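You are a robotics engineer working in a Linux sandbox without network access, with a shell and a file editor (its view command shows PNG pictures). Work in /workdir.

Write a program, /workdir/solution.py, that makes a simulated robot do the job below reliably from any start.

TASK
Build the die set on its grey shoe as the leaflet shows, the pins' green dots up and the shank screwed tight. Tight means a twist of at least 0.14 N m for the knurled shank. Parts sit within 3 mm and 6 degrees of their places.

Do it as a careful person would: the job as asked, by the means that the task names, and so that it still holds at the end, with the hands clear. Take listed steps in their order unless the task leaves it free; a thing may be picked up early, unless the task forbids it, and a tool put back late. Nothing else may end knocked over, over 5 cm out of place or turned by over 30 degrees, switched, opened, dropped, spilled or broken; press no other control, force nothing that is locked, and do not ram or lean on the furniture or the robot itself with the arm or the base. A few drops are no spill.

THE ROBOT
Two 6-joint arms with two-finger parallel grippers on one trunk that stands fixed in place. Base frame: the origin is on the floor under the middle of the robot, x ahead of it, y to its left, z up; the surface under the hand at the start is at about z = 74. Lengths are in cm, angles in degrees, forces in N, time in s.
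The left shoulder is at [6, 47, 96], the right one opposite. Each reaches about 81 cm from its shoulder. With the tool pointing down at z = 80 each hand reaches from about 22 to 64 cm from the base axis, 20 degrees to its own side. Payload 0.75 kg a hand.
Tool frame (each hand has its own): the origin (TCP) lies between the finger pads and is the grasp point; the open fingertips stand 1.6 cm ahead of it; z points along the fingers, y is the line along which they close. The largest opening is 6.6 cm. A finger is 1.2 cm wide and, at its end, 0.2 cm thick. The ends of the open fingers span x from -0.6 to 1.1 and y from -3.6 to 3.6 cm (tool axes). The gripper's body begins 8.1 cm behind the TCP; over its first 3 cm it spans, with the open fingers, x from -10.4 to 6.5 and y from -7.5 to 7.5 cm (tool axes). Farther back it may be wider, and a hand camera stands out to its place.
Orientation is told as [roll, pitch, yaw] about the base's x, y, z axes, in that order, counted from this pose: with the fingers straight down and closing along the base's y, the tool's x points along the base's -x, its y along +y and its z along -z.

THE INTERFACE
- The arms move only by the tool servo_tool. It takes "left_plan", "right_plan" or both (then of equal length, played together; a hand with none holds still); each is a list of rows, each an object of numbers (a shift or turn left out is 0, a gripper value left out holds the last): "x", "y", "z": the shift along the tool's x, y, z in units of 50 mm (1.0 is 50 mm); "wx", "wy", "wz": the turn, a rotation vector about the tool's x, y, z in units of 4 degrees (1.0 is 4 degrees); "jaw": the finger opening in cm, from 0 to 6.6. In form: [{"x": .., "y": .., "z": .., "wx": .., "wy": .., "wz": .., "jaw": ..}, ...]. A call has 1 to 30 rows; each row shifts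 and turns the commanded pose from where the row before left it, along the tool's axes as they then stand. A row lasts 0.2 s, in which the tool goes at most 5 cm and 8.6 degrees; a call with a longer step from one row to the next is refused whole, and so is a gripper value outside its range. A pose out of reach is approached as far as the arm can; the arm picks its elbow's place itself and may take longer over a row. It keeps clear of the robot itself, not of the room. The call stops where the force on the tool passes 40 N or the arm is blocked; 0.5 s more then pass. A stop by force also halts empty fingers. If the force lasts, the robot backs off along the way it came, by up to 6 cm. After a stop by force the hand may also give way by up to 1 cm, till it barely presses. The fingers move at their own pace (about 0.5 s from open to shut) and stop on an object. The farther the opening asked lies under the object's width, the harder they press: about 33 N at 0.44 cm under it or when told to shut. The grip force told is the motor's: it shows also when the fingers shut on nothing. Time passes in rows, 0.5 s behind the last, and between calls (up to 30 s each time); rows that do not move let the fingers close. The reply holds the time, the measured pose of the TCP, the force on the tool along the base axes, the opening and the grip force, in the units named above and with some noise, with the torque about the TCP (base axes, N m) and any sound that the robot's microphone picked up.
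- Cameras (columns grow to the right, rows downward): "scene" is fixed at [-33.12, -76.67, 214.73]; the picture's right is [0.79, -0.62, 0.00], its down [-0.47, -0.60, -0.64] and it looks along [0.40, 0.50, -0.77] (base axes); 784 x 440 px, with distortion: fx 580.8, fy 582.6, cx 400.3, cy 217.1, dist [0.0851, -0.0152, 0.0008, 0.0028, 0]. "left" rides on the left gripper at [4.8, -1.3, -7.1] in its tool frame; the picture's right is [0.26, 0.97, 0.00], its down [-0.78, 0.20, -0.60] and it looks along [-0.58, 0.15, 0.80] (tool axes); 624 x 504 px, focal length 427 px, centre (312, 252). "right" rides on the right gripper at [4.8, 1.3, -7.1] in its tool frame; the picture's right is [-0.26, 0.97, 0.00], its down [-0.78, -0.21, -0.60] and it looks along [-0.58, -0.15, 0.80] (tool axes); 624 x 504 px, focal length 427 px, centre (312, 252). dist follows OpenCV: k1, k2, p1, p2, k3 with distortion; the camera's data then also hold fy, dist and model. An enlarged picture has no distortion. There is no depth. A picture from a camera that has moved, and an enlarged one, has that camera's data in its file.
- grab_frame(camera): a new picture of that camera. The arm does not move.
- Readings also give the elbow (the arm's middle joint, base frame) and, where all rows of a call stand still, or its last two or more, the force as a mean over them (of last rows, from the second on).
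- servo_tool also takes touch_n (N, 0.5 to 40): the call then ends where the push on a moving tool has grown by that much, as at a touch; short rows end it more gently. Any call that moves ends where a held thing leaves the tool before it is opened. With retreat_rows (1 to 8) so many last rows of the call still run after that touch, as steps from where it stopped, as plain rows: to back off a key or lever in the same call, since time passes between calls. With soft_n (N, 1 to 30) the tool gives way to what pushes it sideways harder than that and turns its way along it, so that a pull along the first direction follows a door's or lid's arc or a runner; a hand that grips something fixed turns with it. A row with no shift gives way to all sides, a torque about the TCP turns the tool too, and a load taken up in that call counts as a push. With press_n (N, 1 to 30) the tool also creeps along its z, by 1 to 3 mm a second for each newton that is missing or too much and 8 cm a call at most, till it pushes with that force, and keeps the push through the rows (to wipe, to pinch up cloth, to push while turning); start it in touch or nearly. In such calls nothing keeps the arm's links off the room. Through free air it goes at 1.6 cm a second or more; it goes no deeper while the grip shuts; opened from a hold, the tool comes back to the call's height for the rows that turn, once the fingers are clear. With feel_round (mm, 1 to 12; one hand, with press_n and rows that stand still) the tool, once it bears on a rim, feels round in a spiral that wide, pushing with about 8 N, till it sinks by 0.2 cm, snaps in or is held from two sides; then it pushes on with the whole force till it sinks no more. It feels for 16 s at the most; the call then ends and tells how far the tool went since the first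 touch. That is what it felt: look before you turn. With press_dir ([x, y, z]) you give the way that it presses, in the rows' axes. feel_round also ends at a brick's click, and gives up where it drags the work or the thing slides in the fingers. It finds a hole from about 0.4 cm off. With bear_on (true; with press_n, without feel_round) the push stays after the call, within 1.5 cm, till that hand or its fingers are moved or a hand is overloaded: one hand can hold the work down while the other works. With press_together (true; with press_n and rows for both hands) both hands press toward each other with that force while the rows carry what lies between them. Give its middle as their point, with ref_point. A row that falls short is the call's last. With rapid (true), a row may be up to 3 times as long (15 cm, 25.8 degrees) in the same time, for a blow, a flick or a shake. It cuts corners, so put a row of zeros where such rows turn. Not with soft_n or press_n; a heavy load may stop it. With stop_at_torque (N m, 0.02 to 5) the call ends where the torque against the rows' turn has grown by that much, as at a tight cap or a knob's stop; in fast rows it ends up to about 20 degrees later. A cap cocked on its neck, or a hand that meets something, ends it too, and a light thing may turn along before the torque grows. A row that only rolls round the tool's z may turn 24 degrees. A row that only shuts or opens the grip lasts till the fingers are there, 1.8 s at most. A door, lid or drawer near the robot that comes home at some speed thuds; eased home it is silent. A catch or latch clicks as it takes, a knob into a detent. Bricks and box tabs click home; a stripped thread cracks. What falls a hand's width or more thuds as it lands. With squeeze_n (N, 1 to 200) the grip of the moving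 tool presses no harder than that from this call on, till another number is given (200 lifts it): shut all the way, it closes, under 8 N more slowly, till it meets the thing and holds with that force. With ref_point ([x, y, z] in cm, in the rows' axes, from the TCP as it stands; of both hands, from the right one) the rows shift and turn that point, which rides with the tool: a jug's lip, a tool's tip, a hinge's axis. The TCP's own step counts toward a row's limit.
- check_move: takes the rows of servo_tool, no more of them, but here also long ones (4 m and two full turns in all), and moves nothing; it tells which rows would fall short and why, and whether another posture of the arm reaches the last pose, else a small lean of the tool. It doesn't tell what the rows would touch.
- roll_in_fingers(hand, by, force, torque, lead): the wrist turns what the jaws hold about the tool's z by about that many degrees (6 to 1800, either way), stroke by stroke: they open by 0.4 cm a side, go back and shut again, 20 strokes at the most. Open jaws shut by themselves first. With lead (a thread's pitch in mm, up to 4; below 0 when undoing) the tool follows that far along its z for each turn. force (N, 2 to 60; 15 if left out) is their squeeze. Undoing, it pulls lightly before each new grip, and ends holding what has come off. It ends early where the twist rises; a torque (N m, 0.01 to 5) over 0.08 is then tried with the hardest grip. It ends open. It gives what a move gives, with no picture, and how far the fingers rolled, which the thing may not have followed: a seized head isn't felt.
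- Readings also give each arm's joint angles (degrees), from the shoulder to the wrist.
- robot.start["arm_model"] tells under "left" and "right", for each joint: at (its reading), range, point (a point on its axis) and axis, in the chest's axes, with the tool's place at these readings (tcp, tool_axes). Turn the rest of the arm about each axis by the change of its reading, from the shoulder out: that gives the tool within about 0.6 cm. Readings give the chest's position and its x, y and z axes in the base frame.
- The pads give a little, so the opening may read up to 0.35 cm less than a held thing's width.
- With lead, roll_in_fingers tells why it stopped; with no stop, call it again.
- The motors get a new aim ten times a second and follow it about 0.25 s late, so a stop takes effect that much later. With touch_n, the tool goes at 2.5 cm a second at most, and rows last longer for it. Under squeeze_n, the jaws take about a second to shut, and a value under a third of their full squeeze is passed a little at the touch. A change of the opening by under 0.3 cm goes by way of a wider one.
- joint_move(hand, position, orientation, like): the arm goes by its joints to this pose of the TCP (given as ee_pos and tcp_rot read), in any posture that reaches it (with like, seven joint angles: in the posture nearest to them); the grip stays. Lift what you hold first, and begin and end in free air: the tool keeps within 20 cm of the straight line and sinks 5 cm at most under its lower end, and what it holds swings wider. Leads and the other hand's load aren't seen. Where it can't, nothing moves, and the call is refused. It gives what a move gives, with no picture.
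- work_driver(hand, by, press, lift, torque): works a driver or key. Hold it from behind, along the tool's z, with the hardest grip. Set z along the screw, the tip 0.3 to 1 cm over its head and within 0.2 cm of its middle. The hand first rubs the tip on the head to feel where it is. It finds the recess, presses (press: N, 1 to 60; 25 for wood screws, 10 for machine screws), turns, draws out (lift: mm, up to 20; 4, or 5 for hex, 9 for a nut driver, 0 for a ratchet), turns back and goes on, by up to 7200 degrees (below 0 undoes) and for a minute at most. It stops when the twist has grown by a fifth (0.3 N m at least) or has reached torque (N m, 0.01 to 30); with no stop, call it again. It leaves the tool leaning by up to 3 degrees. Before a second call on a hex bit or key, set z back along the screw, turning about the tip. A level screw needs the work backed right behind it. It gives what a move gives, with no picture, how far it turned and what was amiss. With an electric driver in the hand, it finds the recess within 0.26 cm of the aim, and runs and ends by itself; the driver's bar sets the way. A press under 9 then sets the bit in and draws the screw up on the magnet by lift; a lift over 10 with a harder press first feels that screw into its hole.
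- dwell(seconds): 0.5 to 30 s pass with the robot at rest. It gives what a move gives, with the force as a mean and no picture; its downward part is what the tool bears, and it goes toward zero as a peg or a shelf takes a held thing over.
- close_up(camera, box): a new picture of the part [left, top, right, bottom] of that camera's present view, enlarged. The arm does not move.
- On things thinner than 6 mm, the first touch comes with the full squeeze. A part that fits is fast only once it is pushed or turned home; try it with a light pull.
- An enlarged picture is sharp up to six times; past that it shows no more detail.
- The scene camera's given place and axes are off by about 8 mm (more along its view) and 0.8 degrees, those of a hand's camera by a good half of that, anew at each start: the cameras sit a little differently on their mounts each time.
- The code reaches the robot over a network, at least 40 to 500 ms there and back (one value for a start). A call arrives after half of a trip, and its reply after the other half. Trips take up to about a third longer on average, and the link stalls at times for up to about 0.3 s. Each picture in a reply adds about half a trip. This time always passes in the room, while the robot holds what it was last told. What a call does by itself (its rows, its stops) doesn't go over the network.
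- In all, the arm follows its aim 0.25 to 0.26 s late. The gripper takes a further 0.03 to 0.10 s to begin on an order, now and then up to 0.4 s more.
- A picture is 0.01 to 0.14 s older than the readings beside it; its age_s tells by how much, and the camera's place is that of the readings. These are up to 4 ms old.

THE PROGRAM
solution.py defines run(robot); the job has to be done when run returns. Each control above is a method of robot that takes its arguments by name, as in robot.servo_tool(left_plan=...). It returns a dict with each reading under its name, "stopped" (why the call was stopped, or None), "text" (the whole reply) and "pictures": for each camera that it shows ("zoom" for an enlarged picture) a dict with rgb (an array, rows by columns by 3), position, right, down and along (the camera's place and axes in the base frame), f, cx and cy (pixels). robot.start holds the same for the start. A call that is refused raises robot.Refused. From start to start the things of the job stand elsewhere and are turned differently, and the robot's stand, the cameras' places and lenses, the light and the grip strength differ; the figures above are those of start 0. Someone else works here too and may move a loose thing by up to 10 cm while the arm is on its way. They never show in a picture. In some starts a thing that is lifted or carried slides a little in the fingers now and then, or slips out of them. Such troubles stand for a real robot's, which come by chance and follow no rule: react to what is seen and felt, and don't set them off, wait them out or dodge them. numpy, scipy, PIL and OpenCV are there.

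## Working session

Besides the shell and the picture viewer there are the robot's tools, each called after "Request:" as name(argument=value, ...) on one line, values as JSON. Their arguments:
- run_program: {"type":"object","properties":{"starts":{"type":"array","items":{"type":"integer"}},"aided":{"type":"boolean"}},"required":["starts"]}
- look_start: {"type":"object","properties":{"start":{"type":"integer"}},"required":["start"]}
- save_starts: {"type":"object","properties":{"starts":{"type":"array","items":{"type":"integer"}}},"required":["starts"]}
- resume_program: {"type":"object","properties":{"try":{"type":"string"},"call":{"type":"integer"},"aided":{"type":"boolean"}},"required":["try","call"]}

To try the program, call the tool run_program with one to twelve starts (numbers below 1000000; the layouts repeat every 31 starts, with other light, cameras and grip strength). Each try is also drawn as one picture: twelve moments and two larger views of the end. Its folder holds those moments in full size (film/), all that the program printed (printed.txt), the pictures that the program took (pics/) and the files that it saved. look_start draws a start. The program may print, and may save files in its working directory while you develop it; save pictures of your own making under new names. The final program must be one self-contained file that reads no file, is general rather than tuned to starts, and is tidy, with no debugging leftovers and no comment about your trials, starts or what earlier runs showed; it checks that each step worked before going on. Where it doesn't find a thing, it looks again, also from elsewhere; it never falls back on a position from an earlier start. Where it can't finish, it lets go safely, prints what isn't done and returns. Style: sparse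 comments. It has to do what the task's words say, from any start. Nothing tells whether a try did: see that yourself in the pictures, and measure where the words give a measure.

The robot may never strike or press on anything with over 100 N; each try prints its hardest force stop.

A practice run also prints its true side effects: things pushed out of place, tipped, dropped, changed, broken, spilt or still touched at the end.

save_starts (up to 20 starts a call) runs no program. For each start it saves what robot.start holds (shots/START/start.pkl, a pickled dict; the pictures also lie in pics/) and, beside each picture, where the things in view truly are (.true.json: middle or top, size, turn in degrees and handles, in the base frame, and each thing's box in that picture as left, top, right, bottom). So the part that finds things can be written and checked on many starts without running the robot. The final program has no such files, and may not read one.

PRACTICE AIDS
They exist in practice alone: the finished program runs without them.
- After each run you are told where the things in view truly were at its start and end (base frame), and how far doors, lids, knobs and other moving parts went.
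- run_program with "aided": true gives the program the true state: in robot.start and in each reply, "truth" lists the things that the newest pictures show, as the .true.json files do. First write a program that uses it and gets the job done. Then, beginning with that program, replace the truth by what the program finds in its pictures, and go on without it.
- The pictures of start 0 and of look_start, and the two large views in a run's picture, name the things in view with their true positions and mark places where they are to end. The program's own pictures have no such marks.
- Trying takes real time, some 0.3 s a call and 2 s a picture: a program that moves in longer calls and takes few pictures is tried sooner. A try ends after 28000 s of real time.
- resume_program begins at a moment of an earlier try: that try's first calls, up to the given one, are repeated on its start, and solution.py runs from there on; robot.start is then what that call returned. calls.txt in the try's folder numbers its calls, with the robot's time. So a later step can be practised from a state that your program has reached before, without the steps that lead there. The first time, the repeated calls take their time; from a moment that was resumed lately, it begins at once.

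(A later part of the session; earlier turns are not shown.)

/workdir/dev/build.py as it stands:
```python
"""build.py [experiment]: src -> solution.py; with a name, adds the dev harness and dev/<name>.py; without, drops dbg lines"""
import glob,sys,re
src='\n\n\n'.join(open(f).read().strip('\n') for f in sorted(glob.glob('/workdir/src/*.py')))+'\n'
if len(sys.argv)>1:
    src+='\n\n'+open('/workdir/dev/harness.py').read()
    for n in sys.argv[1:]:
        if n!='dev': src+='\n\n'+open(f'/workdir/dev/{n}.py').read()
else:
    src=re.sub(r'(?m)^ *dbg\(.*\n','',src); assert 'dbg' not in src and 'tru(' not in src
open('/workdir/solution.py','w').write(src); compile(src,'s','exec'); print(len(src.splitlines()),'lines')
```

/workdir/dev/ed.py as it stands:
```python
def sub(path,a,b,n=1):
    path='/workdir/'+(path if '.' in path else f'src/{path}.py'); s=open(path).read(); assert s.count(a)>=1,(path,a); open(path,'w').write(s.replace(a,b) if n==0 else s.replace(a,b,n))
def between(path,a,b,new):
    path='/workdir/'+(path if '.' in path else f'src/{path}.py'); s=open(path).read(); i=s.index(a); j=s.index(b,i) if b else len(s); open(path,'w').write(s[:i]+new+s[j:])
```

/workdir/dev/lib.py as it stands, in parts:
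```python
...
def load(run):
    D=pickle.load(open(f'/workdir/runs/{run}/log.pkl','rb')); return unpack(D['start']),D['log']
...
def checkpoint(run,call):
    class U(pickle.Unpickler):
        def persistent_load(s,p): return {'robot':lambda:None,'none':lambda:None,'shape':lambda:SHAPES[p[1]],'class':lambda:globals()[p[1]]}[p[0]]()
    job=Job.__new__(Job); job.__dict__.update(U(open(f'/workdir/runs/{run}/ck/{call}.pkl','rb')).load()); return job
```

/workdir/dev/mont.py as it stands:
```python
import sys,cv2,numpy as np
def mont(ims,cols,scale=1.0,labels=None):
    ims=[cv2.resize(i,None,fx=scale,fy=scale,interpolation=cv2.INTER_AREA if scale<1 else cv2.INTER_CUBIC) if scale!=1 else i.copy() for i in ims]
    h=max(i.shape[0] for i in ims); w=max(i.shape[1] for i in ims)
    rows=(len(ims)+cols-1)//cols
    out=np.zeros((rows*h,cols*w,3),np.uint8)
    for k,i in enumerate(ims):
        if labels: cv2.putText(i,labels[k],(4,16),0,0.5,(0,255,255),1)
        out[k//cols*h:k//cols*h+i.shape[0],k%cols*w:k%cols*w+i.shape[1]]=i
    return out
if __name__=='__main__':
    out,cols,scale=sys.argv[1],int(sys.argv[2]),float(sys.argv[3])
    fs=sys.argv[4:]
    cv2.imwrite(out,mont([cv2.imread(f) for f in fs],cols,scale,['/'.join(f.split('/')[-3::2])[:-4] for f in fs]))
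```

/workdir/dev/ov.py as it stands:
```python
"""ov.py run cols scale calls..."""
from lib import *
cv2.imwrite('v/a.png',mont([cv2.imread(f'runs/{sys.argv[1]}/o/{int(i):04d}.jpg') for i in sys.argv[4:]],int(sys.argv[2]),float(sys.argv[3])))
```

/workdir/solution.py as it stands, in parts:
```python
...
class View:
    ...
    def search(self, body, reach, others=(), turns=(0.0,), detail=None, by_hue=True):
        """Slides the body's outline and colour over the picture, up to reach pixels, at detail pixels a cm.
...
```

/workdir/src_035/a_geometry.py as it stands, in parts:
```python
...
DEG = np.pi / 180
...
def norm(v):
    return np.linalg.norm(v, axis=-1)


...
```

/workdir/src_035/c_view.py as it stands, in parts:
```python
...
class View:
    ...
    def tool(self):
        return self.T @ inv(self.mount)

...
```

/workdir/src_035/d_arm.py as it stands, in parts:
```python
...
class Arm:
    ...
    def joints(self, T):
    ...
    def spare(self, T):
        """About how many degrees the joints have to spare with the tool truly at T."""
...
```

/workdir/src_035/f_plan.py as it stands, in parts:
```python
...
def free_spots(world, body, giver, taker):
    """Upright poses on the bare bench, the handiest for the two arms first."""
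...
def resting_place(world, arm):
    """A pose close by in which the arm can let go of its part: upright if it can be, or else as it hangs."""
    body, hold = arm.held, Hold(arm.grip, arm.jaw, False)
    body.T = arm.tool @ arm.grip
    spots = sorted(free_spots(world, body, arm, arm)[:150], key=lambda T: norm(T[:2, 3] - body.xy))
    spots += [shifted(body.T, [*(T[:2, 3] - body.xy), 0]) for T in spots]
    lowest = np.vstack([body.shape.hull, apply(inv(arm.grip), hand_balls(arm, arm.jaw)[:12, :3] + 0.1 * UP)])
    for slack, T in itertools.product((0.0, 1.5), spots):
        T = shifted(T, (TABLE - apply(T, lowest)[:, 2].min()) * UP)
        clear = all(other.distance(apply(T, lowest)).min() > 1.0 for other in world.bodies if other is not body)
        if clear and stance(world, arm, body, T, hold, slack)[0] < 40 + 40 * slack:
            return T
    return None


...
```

```bash
cd /workdir; sed -n 226,262p runs/035_start201/dbg.txt | cut -c1-200; cat dev/rd.py; python3 dev/rd.py 035_start201 404 419; python3 dev/ov.py 035_start201 4 .5 403 408 410 413
```

```text
[392]   sink 2.0 None [0.07 0.08 0.08] [-0.02 -0.18] 10.2
[393] PIC left 0.2s shoe:0.69/1.00 spring:0.84/1.00 bush:0.82/0.93 pin:0.81/0.75 post:0.91/0.62 | absent []
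[393]  home 0 0.13686716893052164 0.3219532640149401 10.2 ([41.9, 21.0, 79.7], [78.7, 80.8], 1, -70.0)
[397] PIC left 0.3s shoe:0.79/1.00 spring:0.78/0.90 bush:0.82/0.95 pin:0.83/0.98 post:0.90/0.83 button:0.81/0.77 | absent []
[397]  sits True [-0.06 -0.1   0.09] 0.7 1.09 ([41.8, 21.1, 79.7], [78.7, 80.7], 0, -70.0)
[397] ===== plate right 32  0.0 [ 44.42 -18.03] 0 -> [27. 18. 74.] 0 34
[400] PIC right 0.2s shoe:0.93/0.96 plate:0.75/0.84 bush:0.42/0.56 shank:0.66/0.70 post:0.70/0.82 | absent []
[403] PIC right 0.4s shoe:0.91/0.96 plate:0.66/0.76 bush:0.35/0.61 shank:0.62/0.63 post:0.77/0.64 | absent []
[408]  slide? 8.15 8.92
[408] PIC right 0.3s plate:0.62/0.90 bush:0.35/0.65 shank:0.56/0.69 | absent []
[410]  slide? 0.67 6.87
[410]  SLID plate [ 0.02  0.01 -1.03  4.6  -0.01  0.49] 0.75
[410] PIC right 0.1s plate:0.59/0.86 shoe:0.93/0.96 | absent []
[410] TROUBLE the plate has slid in the fingers
[411] STOPPED stopped in row 3 (right hand): the force on the tool passed its limit at 40 N (the readings are from after the stop); the commanded pose is now the measured one
[413] PIC right 0.1s plate:0.63/0.85 | absent []
[417]  slide? 7.22 7.31
[417] PIC right 0.1s plate:0.62/0.85 | absent []
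[418]   sink 0 0.0 [-0.14  0.21  0.35] [-0.04 -0.17] 0.6
[419]   sink 0 0.0 [-0.1   0.24  0.12] [-0.04 -0.17] 2.0
[420]   sink 2.0 None [-0.11  0.23  0.12] [ 0.17 -0.17] 4.7
[421] PIC right 0.1s plate:0.61/0.85 | absent []
[421]  home 0 0.12324954338814109 0.2735156922081651 4.7 ([44.9, -7.7, 75.2], [74.0, 76.3], 0, 1.0)
[425] PIC right 0.1s plate:0.78/0.63 | absent []
[425] ===== plate right 32  0.0 [45.01 -7.74] 0 -> [27. 18. 74.] 0 34
[427] PIC right 0.1s plate:0.81/0.89 | absent []
[430] PIC right 0.2s plate:0.69/0.84 | absent []
[438] PIC right 0.1s plate:0.57/0.87 | absent []
[440] PIC right 0.1s plate:0.61/0.87 shoe:0.96/0.84 | absent []
[443] PIC right 0.1s plate:0.63/0.87 | absent []
[444]   sink 0 0.0 [-0.08  0.02  0.1 ] [ 0.61 -0.12] 2.3
[445]   sink 2.0 None [-0.03  0.01  0.02] [0.21 0.06] 3.7
[446] PIC right 0.1s plate:0.59/0.88 | absent []
[446]  home 0 0.020810236452717845 0.15498495136722373 3.7 ([27.0, 18.0, 75.2], [74.0, 76.3], 0, 90.0)
[450] PIC right 0.1s plate:0.69/0.89 shoe:0.97/0.99 | absent []
[450] ===== plate left 0  0.0 [26.9  18.13] 0 -> [41.89 15.57 79.25] 0 10
[454] PIC left 0.4s plate:0.87/0.80 holder:0.92/0.96 shank:0.85/0.87 punch:0.56/0.83 post:0.95/0.94 button:0.65/0.77 shoe:0.91/0.90 | absent []
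"""rd.py run side a b: readings"""
from lib import *
st,L=load(sys.argv[1]); h=sys.argv[2]
for i in range(int(sys.argv[3]),int(sys.argv[4])+1):
    n,k,r=L[i-1]
    if h+'_ee_pos' in r: print(i,n[:5],len(k.get(h+'_plan',[])),r.get('clock'),r[h+'_ee_pos'],r[h+'_tcp_rot'],r[h+'_gripper_width'],r[h+'_finger_force'],r[h+'_wrist_force'],r[h+'_joint angles'][1:4:2],(r.get('stopped') or '')[:60])
    else: print(i,n,[(t['centre'],t['tilt']) for t in r.get('truth') or [] if len(sys.argv)>5 and sys.argv[5] in t['name']])Traceback (most recent call last):
  File "/workdir/dev/rd.py", line 4, in <module>
    for i in range(int(sys.argv[3]),int(sys.argv[4])+1):
                                        ~~~~~~~~^^^
IndexError: list index out of range
```

View /workdir/v/a.png

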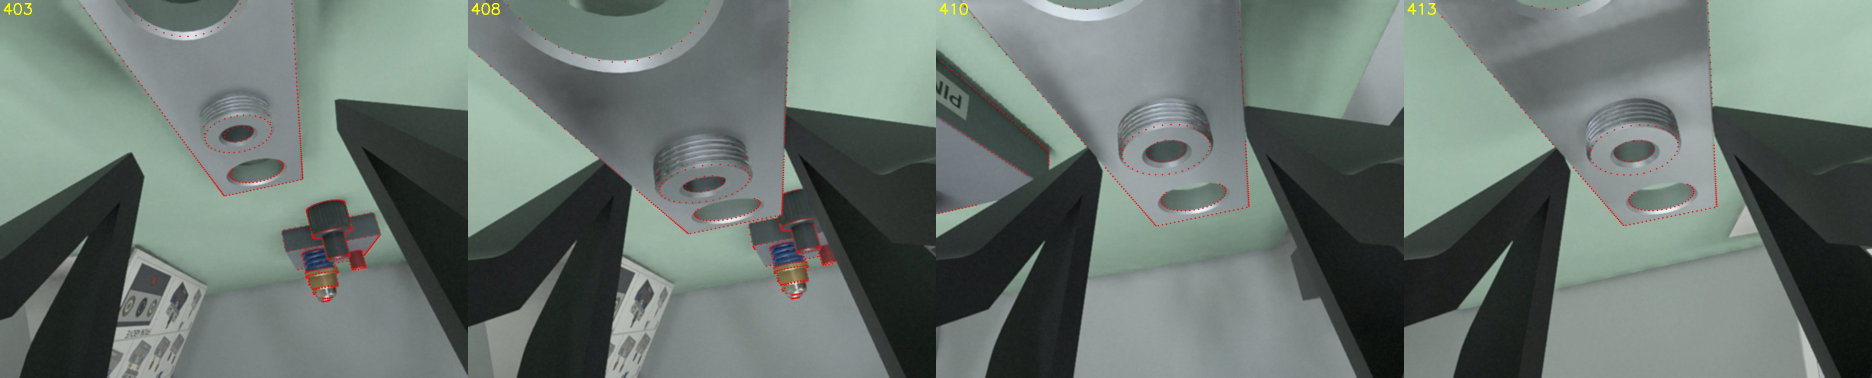

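```bash
cd /workdir; python3 dev/rd.py 035_start201 right 407 413; python3 - <<'E'
import sys; sys.path.insert(0,'dev')
from lib import *
st,L=load('035_start201')
for i in (409,411,412,439): print(i,L[i-1][2]['right_joint angles']); 
print([{k:round(v,2) for k,v in r.items()} for r in L[410][1]['right_plan'][:6]]); print(L[410][2]['text'][:600])
job=checkpoint('035_start201',410); arm=job.arms[1]; w=job.world; b=arm.held
print(arm.joints(arm.read)/DEG, arm.spare(arm.tool))
b.T=arm.tool@arm.grip
print([T[:2,3] for T in sorted(free_spots(w,b,arm,arm)[:150],key=lambda T:norm(T[:2,3]-b.xy))[:3]])
E
```

```text
407 servo 6 831.1 [44.84, -18.42, 79.44] [0.9, -33.1, 85.7] 4.98 32.8 [7.6, 4.0, -8.7] [33.3, 102.9] 
408 grab_frame []
409 servo 19 838.2 [27.5, 17.28, 80.36] [1.3, -31.9, 88.5] 4.94 32.0 [-6.5, -15.6, 0.9] [60.6, 45.2] 
410 grab_frame []
411 servo 23 842.6 [27.18, 15.95, 79.75] [3.1, -27.8, 87.4] 4.94 32.3 [-2.4, -5.8, -1.5] [60.5, 45.4] stopped in row 3 (right hand): the force on the tool passed 
412 servo 27 848.7 [44.92, -7.81, 81.08] [3.2, -26.4, -3.4] 4.94 32.6 [0.7, -0.2, 0.8] [39.7, 83.3] 
413 grab_frame []
409 [68.0, 60.6, 0.0, 45.2, 16.7, 45.5, -29.6]
411 [67.9, 60.5, 0.0, 45.4, 15.6, 49.8, -27.9]
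412 [52.1, 39.7, 0.0, 83.3, -29.5, 42.6, 74.1]
439 [68.4, 59.4, 0.0, 46.6, 16.1, 44.8, -28.6]
[{'x': -0.37, 'y': 0.04, 'z': -0.7, 'wx': 0.0, 'wy': 0.0, 'wz': 0.0}, {'x': -0.37, 'y': 0.04, 'z': -0.7, 'wx': 0.0, 'wy': 0.0, 'wz': 0.0}, {'x': 0.19, 'y': -0.22, 'z': -0.12, 'wx': 0.49, 'wy': 0.39, 'wz': 1.21}, {'x': 0.17, 'y': -0.24, 'z': -0.11, 'wx': 0.49, 'wy': 0.39, 'wz': 1.21}, {'x': 0.21, 'y': -0.25, 'z': -0.12, 'wx': 0.54, 'wy': 0.3, 'wz': 1.2}, {'x': 0.19, 'y': -0.27, 'z': -0.11, 'wx': 0.54, 'wy': 0.3, 'wz': 1.2}]
clock: 842.6
left_ee_pos: [26.8, 44.77, 108.26]
left_tcp_rot: [-1.9, -0.2, 1.1]
left_wrist_force: [-0.7, 0.7, -0.1]
left_torque: [0.03, 0.1, -0.01]
left_gripper_width: 4.48
left_finger_force: 0.1
left_joint angles: [4.3, -28.4, 0.0, 112.7, 1.9, 95.4, 5.6]
left_elbow: [-3.0, 47.7, 125.19]
right_ee_pos: [27.18, 15.95, 79.75]
right_tcp_rot: [3.1, -27.8, 87.4]
right_wrist_force: [-2.4, -5.8, -1.5]
right_torque: [-0.14, -0.01, 0.06]
right_gripper_width: 4.94
right_finger_force: 32.3
right_joint angles: [67.9, 60.5, 0.0, 45.4, 15.6, 49.8, -27.9]
right_elbow: [16.91, -20.11, 105.6]
right joints allow
[ 68.027  71.898  33.954  16.776  45.548 -29.586] 6.784989240528441
[array([45., -8.]), array([45., -8.]), array([45., -8.])]
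```

```bash
cd /workdir/dev; python3 - <<'E'
from ed import *
sub('f_plan','''    spots = sorted(free_spots(world, body, arm, arm)[:150], key=lambda T: norm(T[:2, 3] - body.xy))
''','''    spots = free_spots(world, body, arm, arm)
    spots = sorted(spots, key=lambda T: norm(T[:2, 3] - body.xy))[:80] + spots[:80]
''')
E
cd /workdir; sed -i 's/>330:/>380:/' dev/harness.py; python3 dev/build.py x_drop
```

```text
2051 lines
```

Request:
run_program(starts=[210,211,212,213,214], aided=true)

```text
start 210: the program ran to its end; ended at 1310 s after 774 calls; force stops 0; side effects: none; picture: runs/036_start210/film.png
truly, at the start (base frame, cm): passed pin middle [52.8, 19.7, 77.6], turned 154.0 degrees; die spring middle [48.0, -7.0, 75.1], turned 10.0 degrees; guide bush middle [47.8, 39.6, 75.0], turned 16.0 degrees; passed pin middle [36.7, 41.9, 77.6], turned -157.0 degrees; die spring middle [57.5, 27.5, 75.1], turned -158.0 degrees; guide bush middle [38.9, 33.0, 75.0], turned -116.0 degrees; die button middle [39.1, -4.2, 78.1], turned -98.0 degrees; stop post middle [37.3, -16.1, 78.6], turned -98.0 degrees; top plate middle [24.3, 20.2, 75.1], turned -103.0 degrees; round punch middle [46.0, 2.1, 76.4], turned -123.0 degrees; knurled shank middle [60.6, -12.6, 76.4], turned 87.0 degrees; punch holder middle [38.2, -10.2, 76.0], turned -98.0 degrees; die shoe middle [40.1, 15.5, 75.2], turned -90.0 degrees; leaflet middle [73.6, 15.7, 87.3], turned -88.0 degrees
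truly, at the end (base frame, cm): passed pin middle [41.8, 9.9, 78.1], turned 135.0 degrees; guide bush middle [41.7, 9.9, 79.7], turned -24.0 degrees; passed pin middle [41.8, 21.1, 78.1], turned 174.0 degrees; guide bush middle [41.9, 21.1, 79.7], turned -136.0 degrees; stop post middle [37.0, 15.5, 77.1], turned -104.0 degrees; top plate middle [41.8, 15.5, 80.4], turned -91.0 degrees; knurled shank middle [41.8, 15.5, 83.2], turned -121.0 degrees; spool carton middle [30.6, -45.5, 75.6], turned -87.0 degrees; card box left inner wall middle [36.6, -57.6, 74.1], turned to 0.0 degrees (shut 90.0, open 0.0); card box left wall top middle [36.6, -61.0, 74.1], turned to 0.0 degrees (shut 90.0, open 0.0); card box left front ear middle [26.9, -65.0, 74.1], turned to 0.0 degrees (shut 90.0, open 0.0); card box left outer wall middle [36.6, -64.5, 74.1], turned to 0.0 degrees (shut 90.0, open 0.0); card box left back ear middle [46.3, -65.0, 74.1], turned to 0.0 degrees (shut 90.0, open 0.0)
truly, parts that move: card box left inner wall turns from 90 (shut) to 0 (open) degrees: 0 at the start, 0 to 0 on the way, 0 at the end; card box left wall top turns from 90 (shut) to 0 (open) degrees: 0 at the start, 0 to 0 on the way, 0 at the end; card box left front ear turns from 90 (shut) to 0 (open) degrees: 0 at the start, 0 to 0 on the way, 0 at the end; card box left outer wall turns from 90 (shut) to 0 (open) degrees: 0 at the start, 0 to 0 on the way, 0 at the end; card box left back ear turns from 90 (shut) to 0 (open) degrees: 0 at the start, 0 to 0 on the way, 0 at the end
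The die set is built and its shank is tight.

start 211: the program ran to its end; ended at 1192 s after 663 calls; force stops 0; side effects: none; picture: runs/036_start211/film.png
truly, at the start (base frame, cm): passed pin middle [53.9, 7.0, 77.6], turned 100.0 degrees; die spring middle [27.0, 19.9, 75.1], turned -141.0 degrees; guide bush middle [57.4, 35.1, 75.0], turned 6.0 degrees; passed pin middle [28.8, 48.9, 77.6], turned 89.0 degrees; die spring middle [30.3, 37.5, 75.1], turned -42.0 degrees; guide bush middle [48.2, 43.7, 75.0], turned -141.0 degrees; die button middle [31.5, -0.2, 78.1], turned -93.0 degrees; stop post middle [30.9, -12.2, 78.6], turned -93.0 degrees; top plate middle [50.2, -9.6, 75.1], turned -72.0 degrees; round punch middle [58.8, -2.4, 76.4], turned 98.0 degrees; knurled shank middle [24.4, 11.9, 76.4], turned -128.0 degrees; punch holder middle [31.2, -6.2, 76.0], turned -93.0 degrees; die shoe middle [40.1, 15.5, 75.2], turned -90.0 degrees; leaflet middle [72.3, 15.3, 87.3], turned -90.0 degrees
truly, at the end (base frame, cm): passed pin middle [41.7, 9.9, 78.1], turned 90.0 degrees; guide bush middle [41.7, 9.9, 79.7], turned -1.0 degrees; passed pin middle [41.9, 21.1, 78.1], turned 48.0 degrees; die spring middle [41.8, 9.9, 77.6], turned -72.0 degrees; guide bush middle [41.9, 21.1, 79.7], turned 178.0 degrees; stop post middle [37.0, 15.5, 77.1], turned -82.0 degrees; top plate middle [41.8, 15.5, 80.4], turned -92.0 degrees; knurled shank middle [41.8, 15.5, 83.2], turned -124.0 degrees; spool carton middle [30.6, -45.5, 75.6], turned -87.0 degrees; card box left inner wall middle [36.6, -57.6, 74.1], turned to 0.0 degrees (shut 90.0, open 0.0); card box left wall top middle [36.6, -61.0, 74.1], turned to 0.0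 degrees (shut 90.0, open 0.0); card box left front ear middle [26.9, -65.0, 74.1], turned to 0.0 degrees (shut 90.0, open 0.0); card box left outer wall middle [36.6, -64.5, 74.1], turned to 0.0 degrees (shut 90.0, open 0.0); card box left back ear middle [46.3, -65.0, 74.1], turned to 0.0 degrees (shut 90.0, open 0.0)
truly, parts that move: card box left front ear turns from 90 (shut) to 0 (open) degrees: 0 at the start, 0 to 0 on the way, 0 at the end; card box left inner wall turns from 90 (shut) to 0 (open) degrees: 0 at the start, 0 to 0 on the way, 0 at the end; card box left wall top turns from 90 (shut) to 0 (open) degrees: 0 at the start, 0 to 0 on the way, 0 at the end; card box left outer wall turns from 90 (shut) to 0 (open) degrees: 0 at the start, 0 to 0 on the way, 0 at the end; card box left back ear turns from 90 (shut) to 0 (open) degrees: 0 at the start, 0 to 0 on the way, 0 at the end
The die set is built and its shank is tight.

start 212: the program ran to its end; ended at 1696 s after 936 calls; force stops 0; side effects: none; picture: runs/036_start212/film.png
truly, at the start (base frame, cm): passed pin middle [49.3, 33.4, 77.6], turned -165.0 degrees; die spring middle [54.1, -3.0, 75.1], turned 63.0 degrees; guide bush middle [33.2, 28.3, 75.0], turned -103.0 degrees; passed pin middle [63.9, 36.5, 77.6], turned -126.0 degrees; die spring middle [46.5, 39.9, 75.1], turned -69.0 degrees; guide bush middle [55.1, 17.1, 75.0], turned -77.0 degrees; die button middle [34.7, -11.7, 78.1], turned -105.0 degrees; stop post middle [31.6, -23.2, 78.6], turned -105.0 degrees; top plate middle [48.4, -28.8, 75.1], turned -135.0 degrees; round punch middle [44.0, -9.5, 76.4], turned -7.0 degrees; knurled shank middle [53.9, 7.1, 76.4], turned -11.0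 degrees; punch holder middle [33.2, -17.5, 76.0], turned -105.0 degrees; die shoe middle [45.1, 10.5, 75.2], turned -90.0 degrees; leaflet middle [73.5, 11.3, 87.3], turned -91.0 degrees
truly, at the end (base frame, cm): passed pin middle [46.8, 4.9, 78.1], turned 166.0 degrees; die spring middle [46.9, 4.9, 77.6], turned 89.0 degrees; guide bush middle [46.9, 16.1, 79.7], turned -113.0 degrees; passed pin middle [46.8, 16.1, 78.1], turned -135.0 degrees; die spring middle [46.8, 16.2, 77.6], turned -99.0 degrees; guide bush middle [46.7, 4.9, 79.7], turned -93.0 degrees; die button middle [46.8, 10.5, 76.6], turned -83.0 degrees; stop post middle [42.0, 10.5, 77.1], turned -79.0 degrees; top plate middle [46.8, 10.5, 80.4], turned -91.0 degrees; knurled shank middle [46.8, 10.5, 83.2], turned -21.0 degrees; spool carton middle [35.6, -50.5, 75.6], turned -87.0 degrees; card box left inner wall middle [41.6, -62.6, 74.1], turned to 0.0 degrees (shut 90.0, open 0.0); card box left wall top middle [41.6, -66.0, 74.1], turned to 0.0 degrees (shut 90.0, open 0.0); card box left front ear middle [31.9, -70.0, 74.1], turned to 0.0 degrees (shut 90.0, open 0.0); punch holder middle [33.1, -17.6, 76.0], turned -104.0 degrees; card box left outer wall middle [41.6, -69.5, 74.1], turned to 0.0 degrees (shut 90.0, open 0.0)
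truly, parts that move: card box left inner wall turns from 90 (shut) to 0 (open) degrees: 0 at the start, 0 to 0 on the way, 0 at the end; card box left wall top turns from 90 (shut) to 0 (open) degrees: 0 at the start, 0 to 0 on the way, 0 at the end; card box left front ear turns from 90 (shut) to 0 (open) degrees: 0 at the start, 0 to 0 on the way, 0 at the end; card box left outer wall turns from 90 (shut) to 0 (open) degrees: 0 at the start, 0 to 0 on the way, 0 at the end
The die set is built and its shank is tight.

start 213: the program ran to its end; ended at 1338 s after 776 calls; force stops 0; side effects: none; picture: runs/036_start213/film.png
truly, at the start (base frame, cm): passed pin middle [36.3, 11.8, 77.6], turned 173.0 degrees; die spring middle [48.6, 27.0, 75.1], turned -167.0 degrees; guide bush middle [37.0, 34.4, 75.0], turned -139.0 degrees; passed pin middle [54.4, 25.6, 77.6], turned 122.0 degrees; die spring middle [30.9, 19.1, 75.1], turned 127.0 degrees; guide bush middle [43.9, 47.5, 75.0], turned -13.0 degrees; die button middle [38.1, -7.9, 78.1], turned -94.0 degrees; stop post middle [37.3, -19.9, 78.6], turned -94.0 degrees; top plate middle [56.6, -22.4, 75.1], turned -73.0 degrees; round punch middle [29.0, -2.4, 76.4], turned 1.0 degrees; knurled shank middle [38.9, -32.3, 76.4], turned -116.0 degrees; die shoe middle [45.1, 10.5, 75.2], turned -90.0 degrees; punch holder middle [37.7, -13.9, 76.0], turned -94.0 degrees; leaflet middle [69.3, 9.3, 87.3], turned -87.0 degrees
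truly, at the end (base frame, cm): passed pin middle [46.9, 16.1, 78.1], turned -178.0 degrees; die spring middle [46.8, 4.9, 77.6], turned 173.0 degrees; guide bush middle [46.9, 16.1, 79.7], turned -159.0 degrees; passed pin middle [46.7, 4.9, 78.1], turned 90.0 degrees; die spring middle [46.8, 16.0, 77.6], turned 135.0 degrees; guide bush middle [46.7, 4.9, 79.7], turned -69.0 degrees; die button middle [46.8, 10.5, 76.6], turned -70.0 degrees; stop post middle [42.0, 10.5, 77.1], turned 24.0 degrees; top plate middle [46.8, 10.5, 80.4], turned -92.0 degrees; knurled shank middle [46.8, 10.5, 83.2], turned -144.0 degrees; spool carton middle [35.6, -50.5, 75.6], turned -87.0 degrees; card box left inner wall middle [41.6, -62.6, 74.1], turned to 0.0 degrees (shut 90.0, open 0.0); card box left front ear middle [31.9, -70.0, 74.1], turned to 0.0 degrees (shut 90.0, open 0.0); card box left wall top middle [41.6, -66.0, 74.1], turned to 0.0 degrees (shut 90.0, open 0.0); card box left outer wall middle [41.6, -69.5, 74.1], turned to 0.0 degrees (shut 90.0, open 0.0)
truly, parts that move: card box left inner wall turns from 90 (shut) to 0 (open) degrees: 0 at the start, 0 to 0 on the way, 0 at the end; card box left front ear turns from 90 (shut) to 0 (open) degrees: 0 at the start, 0 to 0 on the way, 0 at the end; card box left wall top turns from 90 (shut) to 0 (open) degrees: 0 at the start, 0 to 0 on the way, 0 at the end; card box left outer wall turns from 90 (shut) to 0 (open) degrees: 0 at the start, 0 to 0 on the way, 0 at the end
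The die set is built and its shank is tight.

start 214: the program ran to its end; ended at 1250 s after 716 calls; force stops 0; side effects: none; picture: runs/036_start214/film.png
truly, at the start (base frame, cm): passed pin middle [65.1, 24.9, 77.6], turned 83.0 degrees; die spring middle [53.9, 25.4, 75.1], turned -26.0 degrees; guide bush middle [26.4, 10.5, 75.0], turned 79.0 degrees; passed pin middle [55.7, 11.2, 77.6], turned -154.0 degrees; die spring middle [43.1, 32.7, 75.1], turned 87.0 degrees; guide bush middle [44.1, 26.0, 75.0], turned -26.0 degrees; die button middle [34.9, -8.7, 78.1], turned -91.0 degrees; stop post middle [34.7, -20.7, 78.6], turned -91.0 degrees; top plate middle [56.1, -12.9, 75.1], turned -103.0 degrees; round punch middle [44.6, -0.6, 76.4], turned -7.0 degrees; knurled shank middle [55.9, 19.1, 76.4], turned 127.0 degrees; die shoe middle [45.1, 10.5, 75.2], turned -90.0 degrees; punch holder middle [34.8, -14.7, 76.0], turned -91.0 degrees; leaflet middle [80.1, 19.6, 87.3], turned -87.0 degrees
truly, at the end (base frame, cm): passed pin middle [46.7, 4.9, 78.1], turned 53.0 degrees; die spring middle [46.8, 4.9, 77.6], turned -56.0 degrees; guide bush middle [46.9, 16.1, 79.7], turned 110.0 degrees; passed pin middle [46.9, 16.1, 78.1], turned -154.0 degrees; guide bush middle [46.7, 4.9, 79.7], turned -47.0 degrees; stop post middle [42.0, 10.5, 77.1], turned -62.0 degrees; top plate middle [46.8, 10.5, 80.4], turned -92.0 degrees; knurled shank middle [46.8, 10.5, 83.2], turned 120.0 degrees; spool carton middle [35.6, -50.5, 75.6], turned -87.0 degrees; card box left inner wall middle [41.6, -62.6, 74.1], turned to 0.0 degrees (shut 90.0, open 0.0); card box left front ear middle [31.9, -70.0, 74.1], turned to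 0.0 degrees (shut 90.0, open 0.0); card box left wall top middle [41.6, -66.0, 74.1], turned to 0.0 degrees (shut 90.0, open 0.0); card box left outer wall middle [41.6, -69.5, 74.1], turned to 0.0 degrees (shut 90.0, open 0.0)
truly, parts that move: card box left inner wall turns from 90 (shut) to 0 (open) degrees: 0 at the start, 0 to 0 on the way, 0 at the end; card box left outer wall turns from 90 (shut) to 0 (open) degrees: 0 at the start, 0 to 0 on the way, 0 at the end; card box left front ear turns from 90 (shut) to 0 (open) degrees: 0 at the start, 0 to 0 on the way, 0 at the end; card box left wall top turns from 90 (shut) to 0 (open) degrees: 0 at the start, 0 to 0 on the way, 0 at the end
The die set is built and its shank is tight.
```

```bash
cd /workdir; dev/s 036 "" 16; for r in runs/036_*; do grep -c examine $r/dbg.txt; done; grep -h "sits\|screwed" runs/036_start212/dbg.txt | cut -c1-120 | tail -5;  grep -h "twist" runs/036_*/dbg.txt | cut -c1-120
```

```text
## 036_start210 [773]  screwed ([41.8, 15.5, 83.2], [80.7, 85.6], 0, -121.0)
[35] DROP button 3
[36] TROUBLE the button has slipped out of the hand
[57] SLID button [0.01 -0.01 -0.38 0.41 0.35 0.] 0.61
[113] DROP post 1
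[114] TROUBLE the post has slipped out of the hand
[187] strained 0.1 [('holder', 0.82, 0.53)]
[206] home 1 0.00 0.10 12.0 ([41.8, 9.9, 78.1], [74.5, 81.7], 0, 135.0)
[250] DROP spring 1
[251] TROUBLE the spring has slipped out of the hand
[372] DROP bush 3
[373] TROUBLE the bush has slipped out of the hand
[452] strained 0.1 [('holder', 0.7, 0.48)]
[455] strained 0.1 [('holder', 0.77, 0.44)]
[455] strained 0.3 [('holder', 0.75, 0.45)]
[462] strained 0.1 [('holder', 0.86, 0.55)]
[462] strained 0.3 [('holder', 0.82, 0.55)]
## 036_start211 [662]  screwed ([41.8, 15.5, 83.2], [80.7, 85.6], 0, -124.0)
[22] strained 0.1 [('holder', 0.87, 0.51)]
[22] strained 0.1 [('holder', 0.84, 0.51)]
[22] strained 0.3 [('holder', 0.88, 0.52)]
[286] home 1 0.09 0.20 9.2 ([41.8, 9.9, 79.7], [78.7, 80.7], 0, 6.0)
[337] SLID plate [0. -0.01 0.25 1.48 -0.23 -0.22] 0.8
[367] DROP plate 4
[368] TROUBLE the plate has slipped out of the hand
[390] STOPPED stopped in row 8 (left hand): the held thing left the tool; the commanded pose is now the measured one
[390] TROUBLE the plate has slipped out of the hand
[472] DROP punch 7
[473] TROUBLE the punch has slipped out of the hand
[482] strained 0.1 [('shoe', 0.79, 0.52)]
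[557] home 1 0.13 0.70 9.3 ([41.9, 15.6, 80.4], [77.9, 82.8], 0, 71.0)
## 036_start212 [935]  screwed ([46.8, 10.5, 83.2], [80.7, 85.6], 0, -21.0)
[172] DROP pin 11
[173] TROUBLE the pin has slipped out of the hand
[273] home 2 0.04 0.13 6.5 ([46.8, 4.9, 78.1], [74.5, 81.7], 0, 165.0)
[502] home 1 0.13 0.52 6.8 ([46.9, 16.1, 79.7], [78.7, 80.7], 0, -114.0)
[546] DROP plate 3
[547] TROUBLE the plate has slipped out of the hand
[602] DROP punch 6
[603] TROUBLE the punch has slipped out of the hand
[761] DROP shank 7
[762] TROUBLE the shank has slipped out of the hand
[778] TROUBLE the shank is not where it was
## 036_start213 [775]  screwed ([46.8, 10.5, 83.2], [80.7, 85.6], 0, -144.0)
[82] home 1 0.04 1.45 12.0 ([46.8, 10.5, 76.6], [75.6, 77.6], 0, -70.0)
[101] DROP post 7
[102] TROUBLE the post has slipped out of the hand
[147] TROUBLE the post is not where it was
[364] SLID bush [-0.02 0.02 0.05 6.77 5.71 0.04] 1.09
[364] home 1 2.37 9.03 6.7 ([46.9, 4.8, 81.9], [80.6, 83.3], 10, -62.0)
[397] home 3 0.13 0.32 3.9 ([46.8, 4.9, 79.7], [78.7, 80.8], 1, -62.0)
[415] DROP bush 5
[416] TROUBLE the bush has slipped out of the hand
[495] STOPPED stopped in row 1 (left hand): the held thing left the tool; the commanded pose is now the measured one
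[495] TROUBLE the plate has slipped out of the hand
[586] DROP shank 1
[587] TROUBLE the shank has slipped out of the hand
[643] SLID shank [-0. -0.03 0.03 5.59 0.09 0.05] 1.2
## 036_start214 [715]  screwed ([46.8, 10.5, 83.2], [80.7, 85.6], 0, 120.0)
[57] DROP button 8
[58] TROUBLE the button has slipped out of the hand
[114] home 1 0.10 0.66 5.6 ([46.8, 10.5, 76.6], [75.6, 77.7], 1, -69.0)
[173] SLID post [0.06 -0.07 -0.37 3.4 1.84 0.02] 0.87
[256] home 3 0.05 0.23 10.5 ([46.8, 4.9, 78.1], [74.5, 81.7], 0, 53.0)
[327] STOPPED stopped in row 8 (left hand): the held thing left the tool; the commanded pose is now the measured one
[327] TROUBLE the spring has slipped out of the hand
[519] DROP punch 8
[520] TROUBLE the punch has slipped out of the hand
15
12
17
15
9
[591]  sits True [ 0.09  0.02 -0.32] 0.7 1.05 ([46.8, 10.6, 80.4], [79.3, 81.6], 0, -90.0)
[593]  sits True [ 0.07  0.08 -0.24] 0.4 1.08 ([46.8, 10.6, 80.4], [79.3, 81.6], 0, -90.0)
[708]  sits True [ 0.01 -0.05  0.1 ] 0.3 1.22 ([46.9, 10.4, 80.4], [77.9, 82.8], 0, 92.0)
[855]  sits True [-0.03 -0.09  0.13] 0.8 1.33 ([46.8, 10.4, 83.8], [81.3, 86.2], 0, -7.0)
[935]  screwed ([46.8, 10.5, 83.2], [80.7, 85.6], 0, -21.0)
[769]  twist [0.   0.16 0.17 0.05 0.11 0.24 0.24 0.25] -0.0040890491445341615 3.44
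[658]  twist [0.   0.1  0.21 0.22 0.25] 0.05432122053444239 3.55
[931]  twist [0.   0.1  0.19 0.25 0.26 0.26] 0.01001416587698631 3.48
[771]  twist [0.   0.09 0.14 0.16 0.2  0.23 0.24] 0.03285545915257323 3.48
[711]  twist [0.   0.12 0.19 0.2  0.15 0.15 0.22 0.24 0.27] 0.02530887368607974 3.47
```

```bash
cd /workdir; python3 dev/build.py; awk 'length>124{print FILENAME": "FNR": "length": "$0}' solution.py; python3 - <<'E'
import ast,re,collections
s=open('/workdir/solution.py').read(); t=ast.parse(s)
names=collections.Counter(re.findall(r'[A-Za-z_]\w*',re.sub(r'#.*|"""[\s\S]*?"""','',s)))
print([n for n,c in names.items() if c==1 and (re.search(rf'def {n}\b|\b{n}\b[\w, .]* = |self\.{n}\b',s))])
for f in ast.walk(t):
    if isinstance(f,ast.FunctionDef):
        st={n.id for n in ast.walk(f) if isinstance(n,ast.Name) and isinstance(n.ctx,ast.Store)}|{a.arg for a in f.args.args}
        ld={n.id for n in ast.walk(f) if isinstance(n,ast.Name) and isinstance(n.ctx,ast.Load)}
        if st-ld-{'_','self'}: print(f.name,st-ld-{'_','self'})
E
python3 dev/ov.py 036_start210 3 .6 187 455 462
```

```text
1958 lines
solution.py: 690: 126:         return -np.mean([self.call("dwell", seconds=0.5)[self.side + "_torque"] for _ in range(3)], axis=0) @ self.read[:3, 2]
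solution.py: 1209: 127:         return [holder.T @ pose([x, 0, 4.0 - SPIGOT[kind]]) for holder in self.of("holder") for x in (-6, 6) if kind in SPIGOT]
solution.py: 1262: 127:             strained = [b for b in found + absent if b.kind in BLOCKS and b not in new and not (b in fitting and b.fit > 0.55)]
solution.py: 1494: 126:                 best = self.by_way_of([[leaning(spot, a, yaw) for a in leans] for spot in spots for yaw in ALL_TURNS[::3]], 8)
solution.py: 1516: 125: STEPS += [(kind, (x, ROW_Y, z), (entry,)) for kind, z, entry in (("pin", 0.5, 2.0), ("spring", 2.5, 5.2), ("bush", 4.7, 3.0))
solution.py: 1518: 125: STEPS += [("plate", (0, ROW_Y, 5.25), (2.45, 1.45)), ("punch", (0, ROW_Y, 3.85), (3.7,)), ("shank", (0, ROW_Y, 7.3), (1.5,))]
solution.py: 1743: 126:                 if not sink(z if stuck else max(z - stride, floor - 0.1), push=stuck and 1.5 + stuck, stir=0.3 * (stuck > 1)):
solution.py: 1812: 126:             if body in seen and quality(body) > 0.6 and norm(top[:2]) < 0.35 and abs(top[2]) < 0.3 and lean_of(off) < 4 * DEG:
solution.py: 1894: 131:             while len(twists) < 16 and sum(t > TIGHT for t in twists) < 3 and twists[-1] < 1.45 * TIGHT and arm.jaw > width - 0.25:
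['ZEROS', 'GIVE', 'BASE', 'force', 'run']
```

View /workdir/v/a.png

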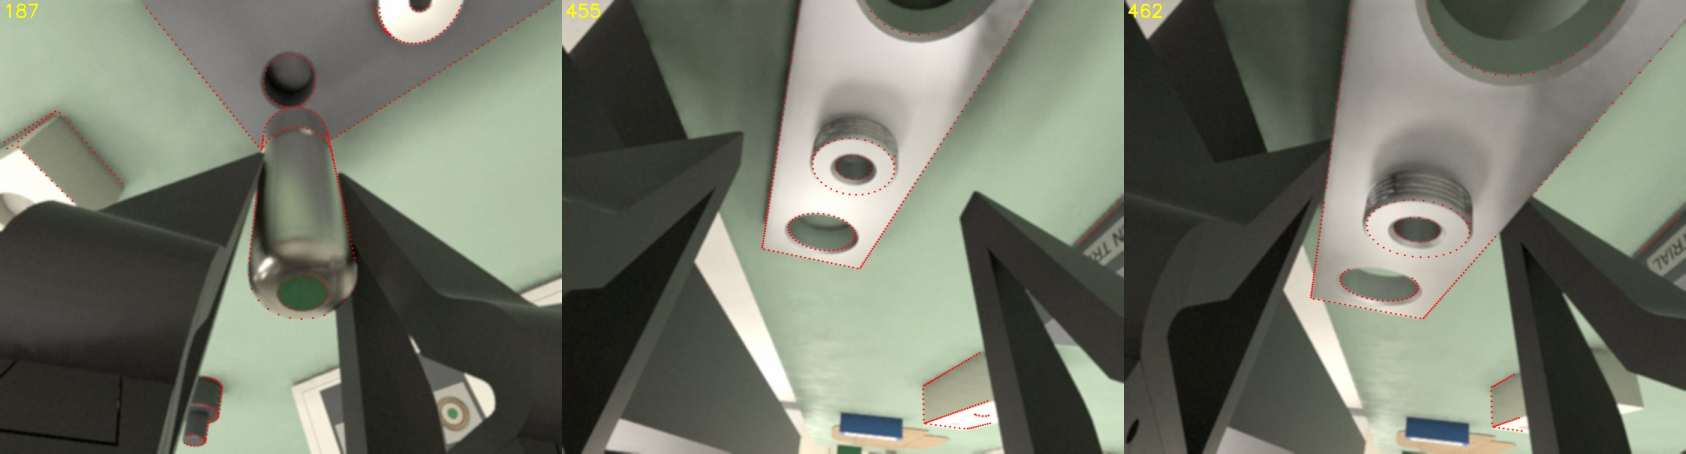

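```bash
cd /workdir; for f in src/*.py; do awk -v f=$(basename $f .py) 'length>120 && !/dbg\(/{print f":"FNR":"$0}' $f; done
```

```text
b_shapes:117:                   rings=[(0, 0, 0.88, 4.84), (0, 0, 0.87, 3.76), (0, 0, 0.57, 1.44), (0, 0, 0.39, 0.02)], lying=(82.5,)),
b_shapes:119:                   rings=[(0, 0, 0.96, 4.78), (0, 0, 1.76, 2.59), (0, 0, 1.76, 0.08), (0, 0, 1.45, 0)], lying=(110, 90)),
d_arm:195:        return -np.mean([self.call("dwell", seconds=0.5)[self.side + "_torque"] for _ in range(3)], axis=0) @ self.read[:3, 2]
e_map:173:        fit_alone(view, body, known, np.diag(spread_of(1.0, *((1.0, 15) if box else (0.3, 6)), 15) ** -2.0), body.middle)
e_map:190:        new += [[self.fitted(T, picture)] for T in self.seats if norm(view.project(Body(self.kind, T).middle) - uv) < 60]
e_map:192:        rivals += [[self.fitted(body.T, earlier, 0.6) for earlier in self.pictures] + [body] for body, in distinct(new, 5)]
e_map:253:        return np.max([z * np.cos(self.SLOPE) - x * np.sin(self.SLOPE), abs(y) - self.HALF - 2, z - self.HEIGHT], axis=0)
e_map:472:        return [holder.T @ pose([x, 0, 4.0 - SPIGOT[kind]]) for holder in self.of("holder") for x in (-6, 6) if kind in SPIGOT]
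e_map:525:            strained = [b for b in found + absent if b.kind in BLOCKS and b not in new and not (b in fitting and b.fit > 0.55)]
f_plan:5:GRIPS = {"button": [(1.15, 3.0, 1.7)], "post": [(1.8, 1.8, 2.8)], "spring": [(0.9, 3.4, 1.3)], "bush": [(0.9, 3.0, 0.9)],
f_plan:156:        efforts = (0.3 if rough else 1) * (tilts + 0.02 * tilts ** 2).mean(0) + 5 * (grips[:, 0, 2] > 0.42) + 30 * makeshift
f_plan:203:                best = self.by_way_of([[leaning(spot, a, yaw) for a in leans] for spot in spots for yaw in ALL_TURNS[::3]], 8)
g_job:5:STEPS += [(kind, (x, ROW_Y, z), (entry,)) for kind, z, entry in (("pin", 0.5, 2.0), ("spring", 2.5, 5.2), ("bush", 4.7, 3.0))
g_job:7:STEPS += [("plate", (0, ROW_Y, 5.25), (2.45, 1.45)), ("punch", (0, ROW_Y, 3.85), (3.7,)), ("shank", (0, ROW_Y, 7.3), (1.5,))]
g_job:139:                    if promise > 2 * enough - 0.8 and all(norm(at - p) > 2.5 or promise > was + 0.3 for was, p in tried):
g_job:235:                if not sink(z if stuck else max(z - stride, floor - 0.1), push=stuck and 1.5 + stuck, stir=0.3 * (stuck > 1)):
g_job:307:            if body in seen and quality(body) > 0.6 and norm(top[:2]) < 0.35 and abs(top[2]) < 0.3 and lean_of(off) < 4 * DEG:
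g_job:391:            while len(twists) < 16 and sum(t > TIGHT for t in twists) < 3 and twists[-1] < 1.45 * TIGHT and arm.jaw > width - 0.25:
```

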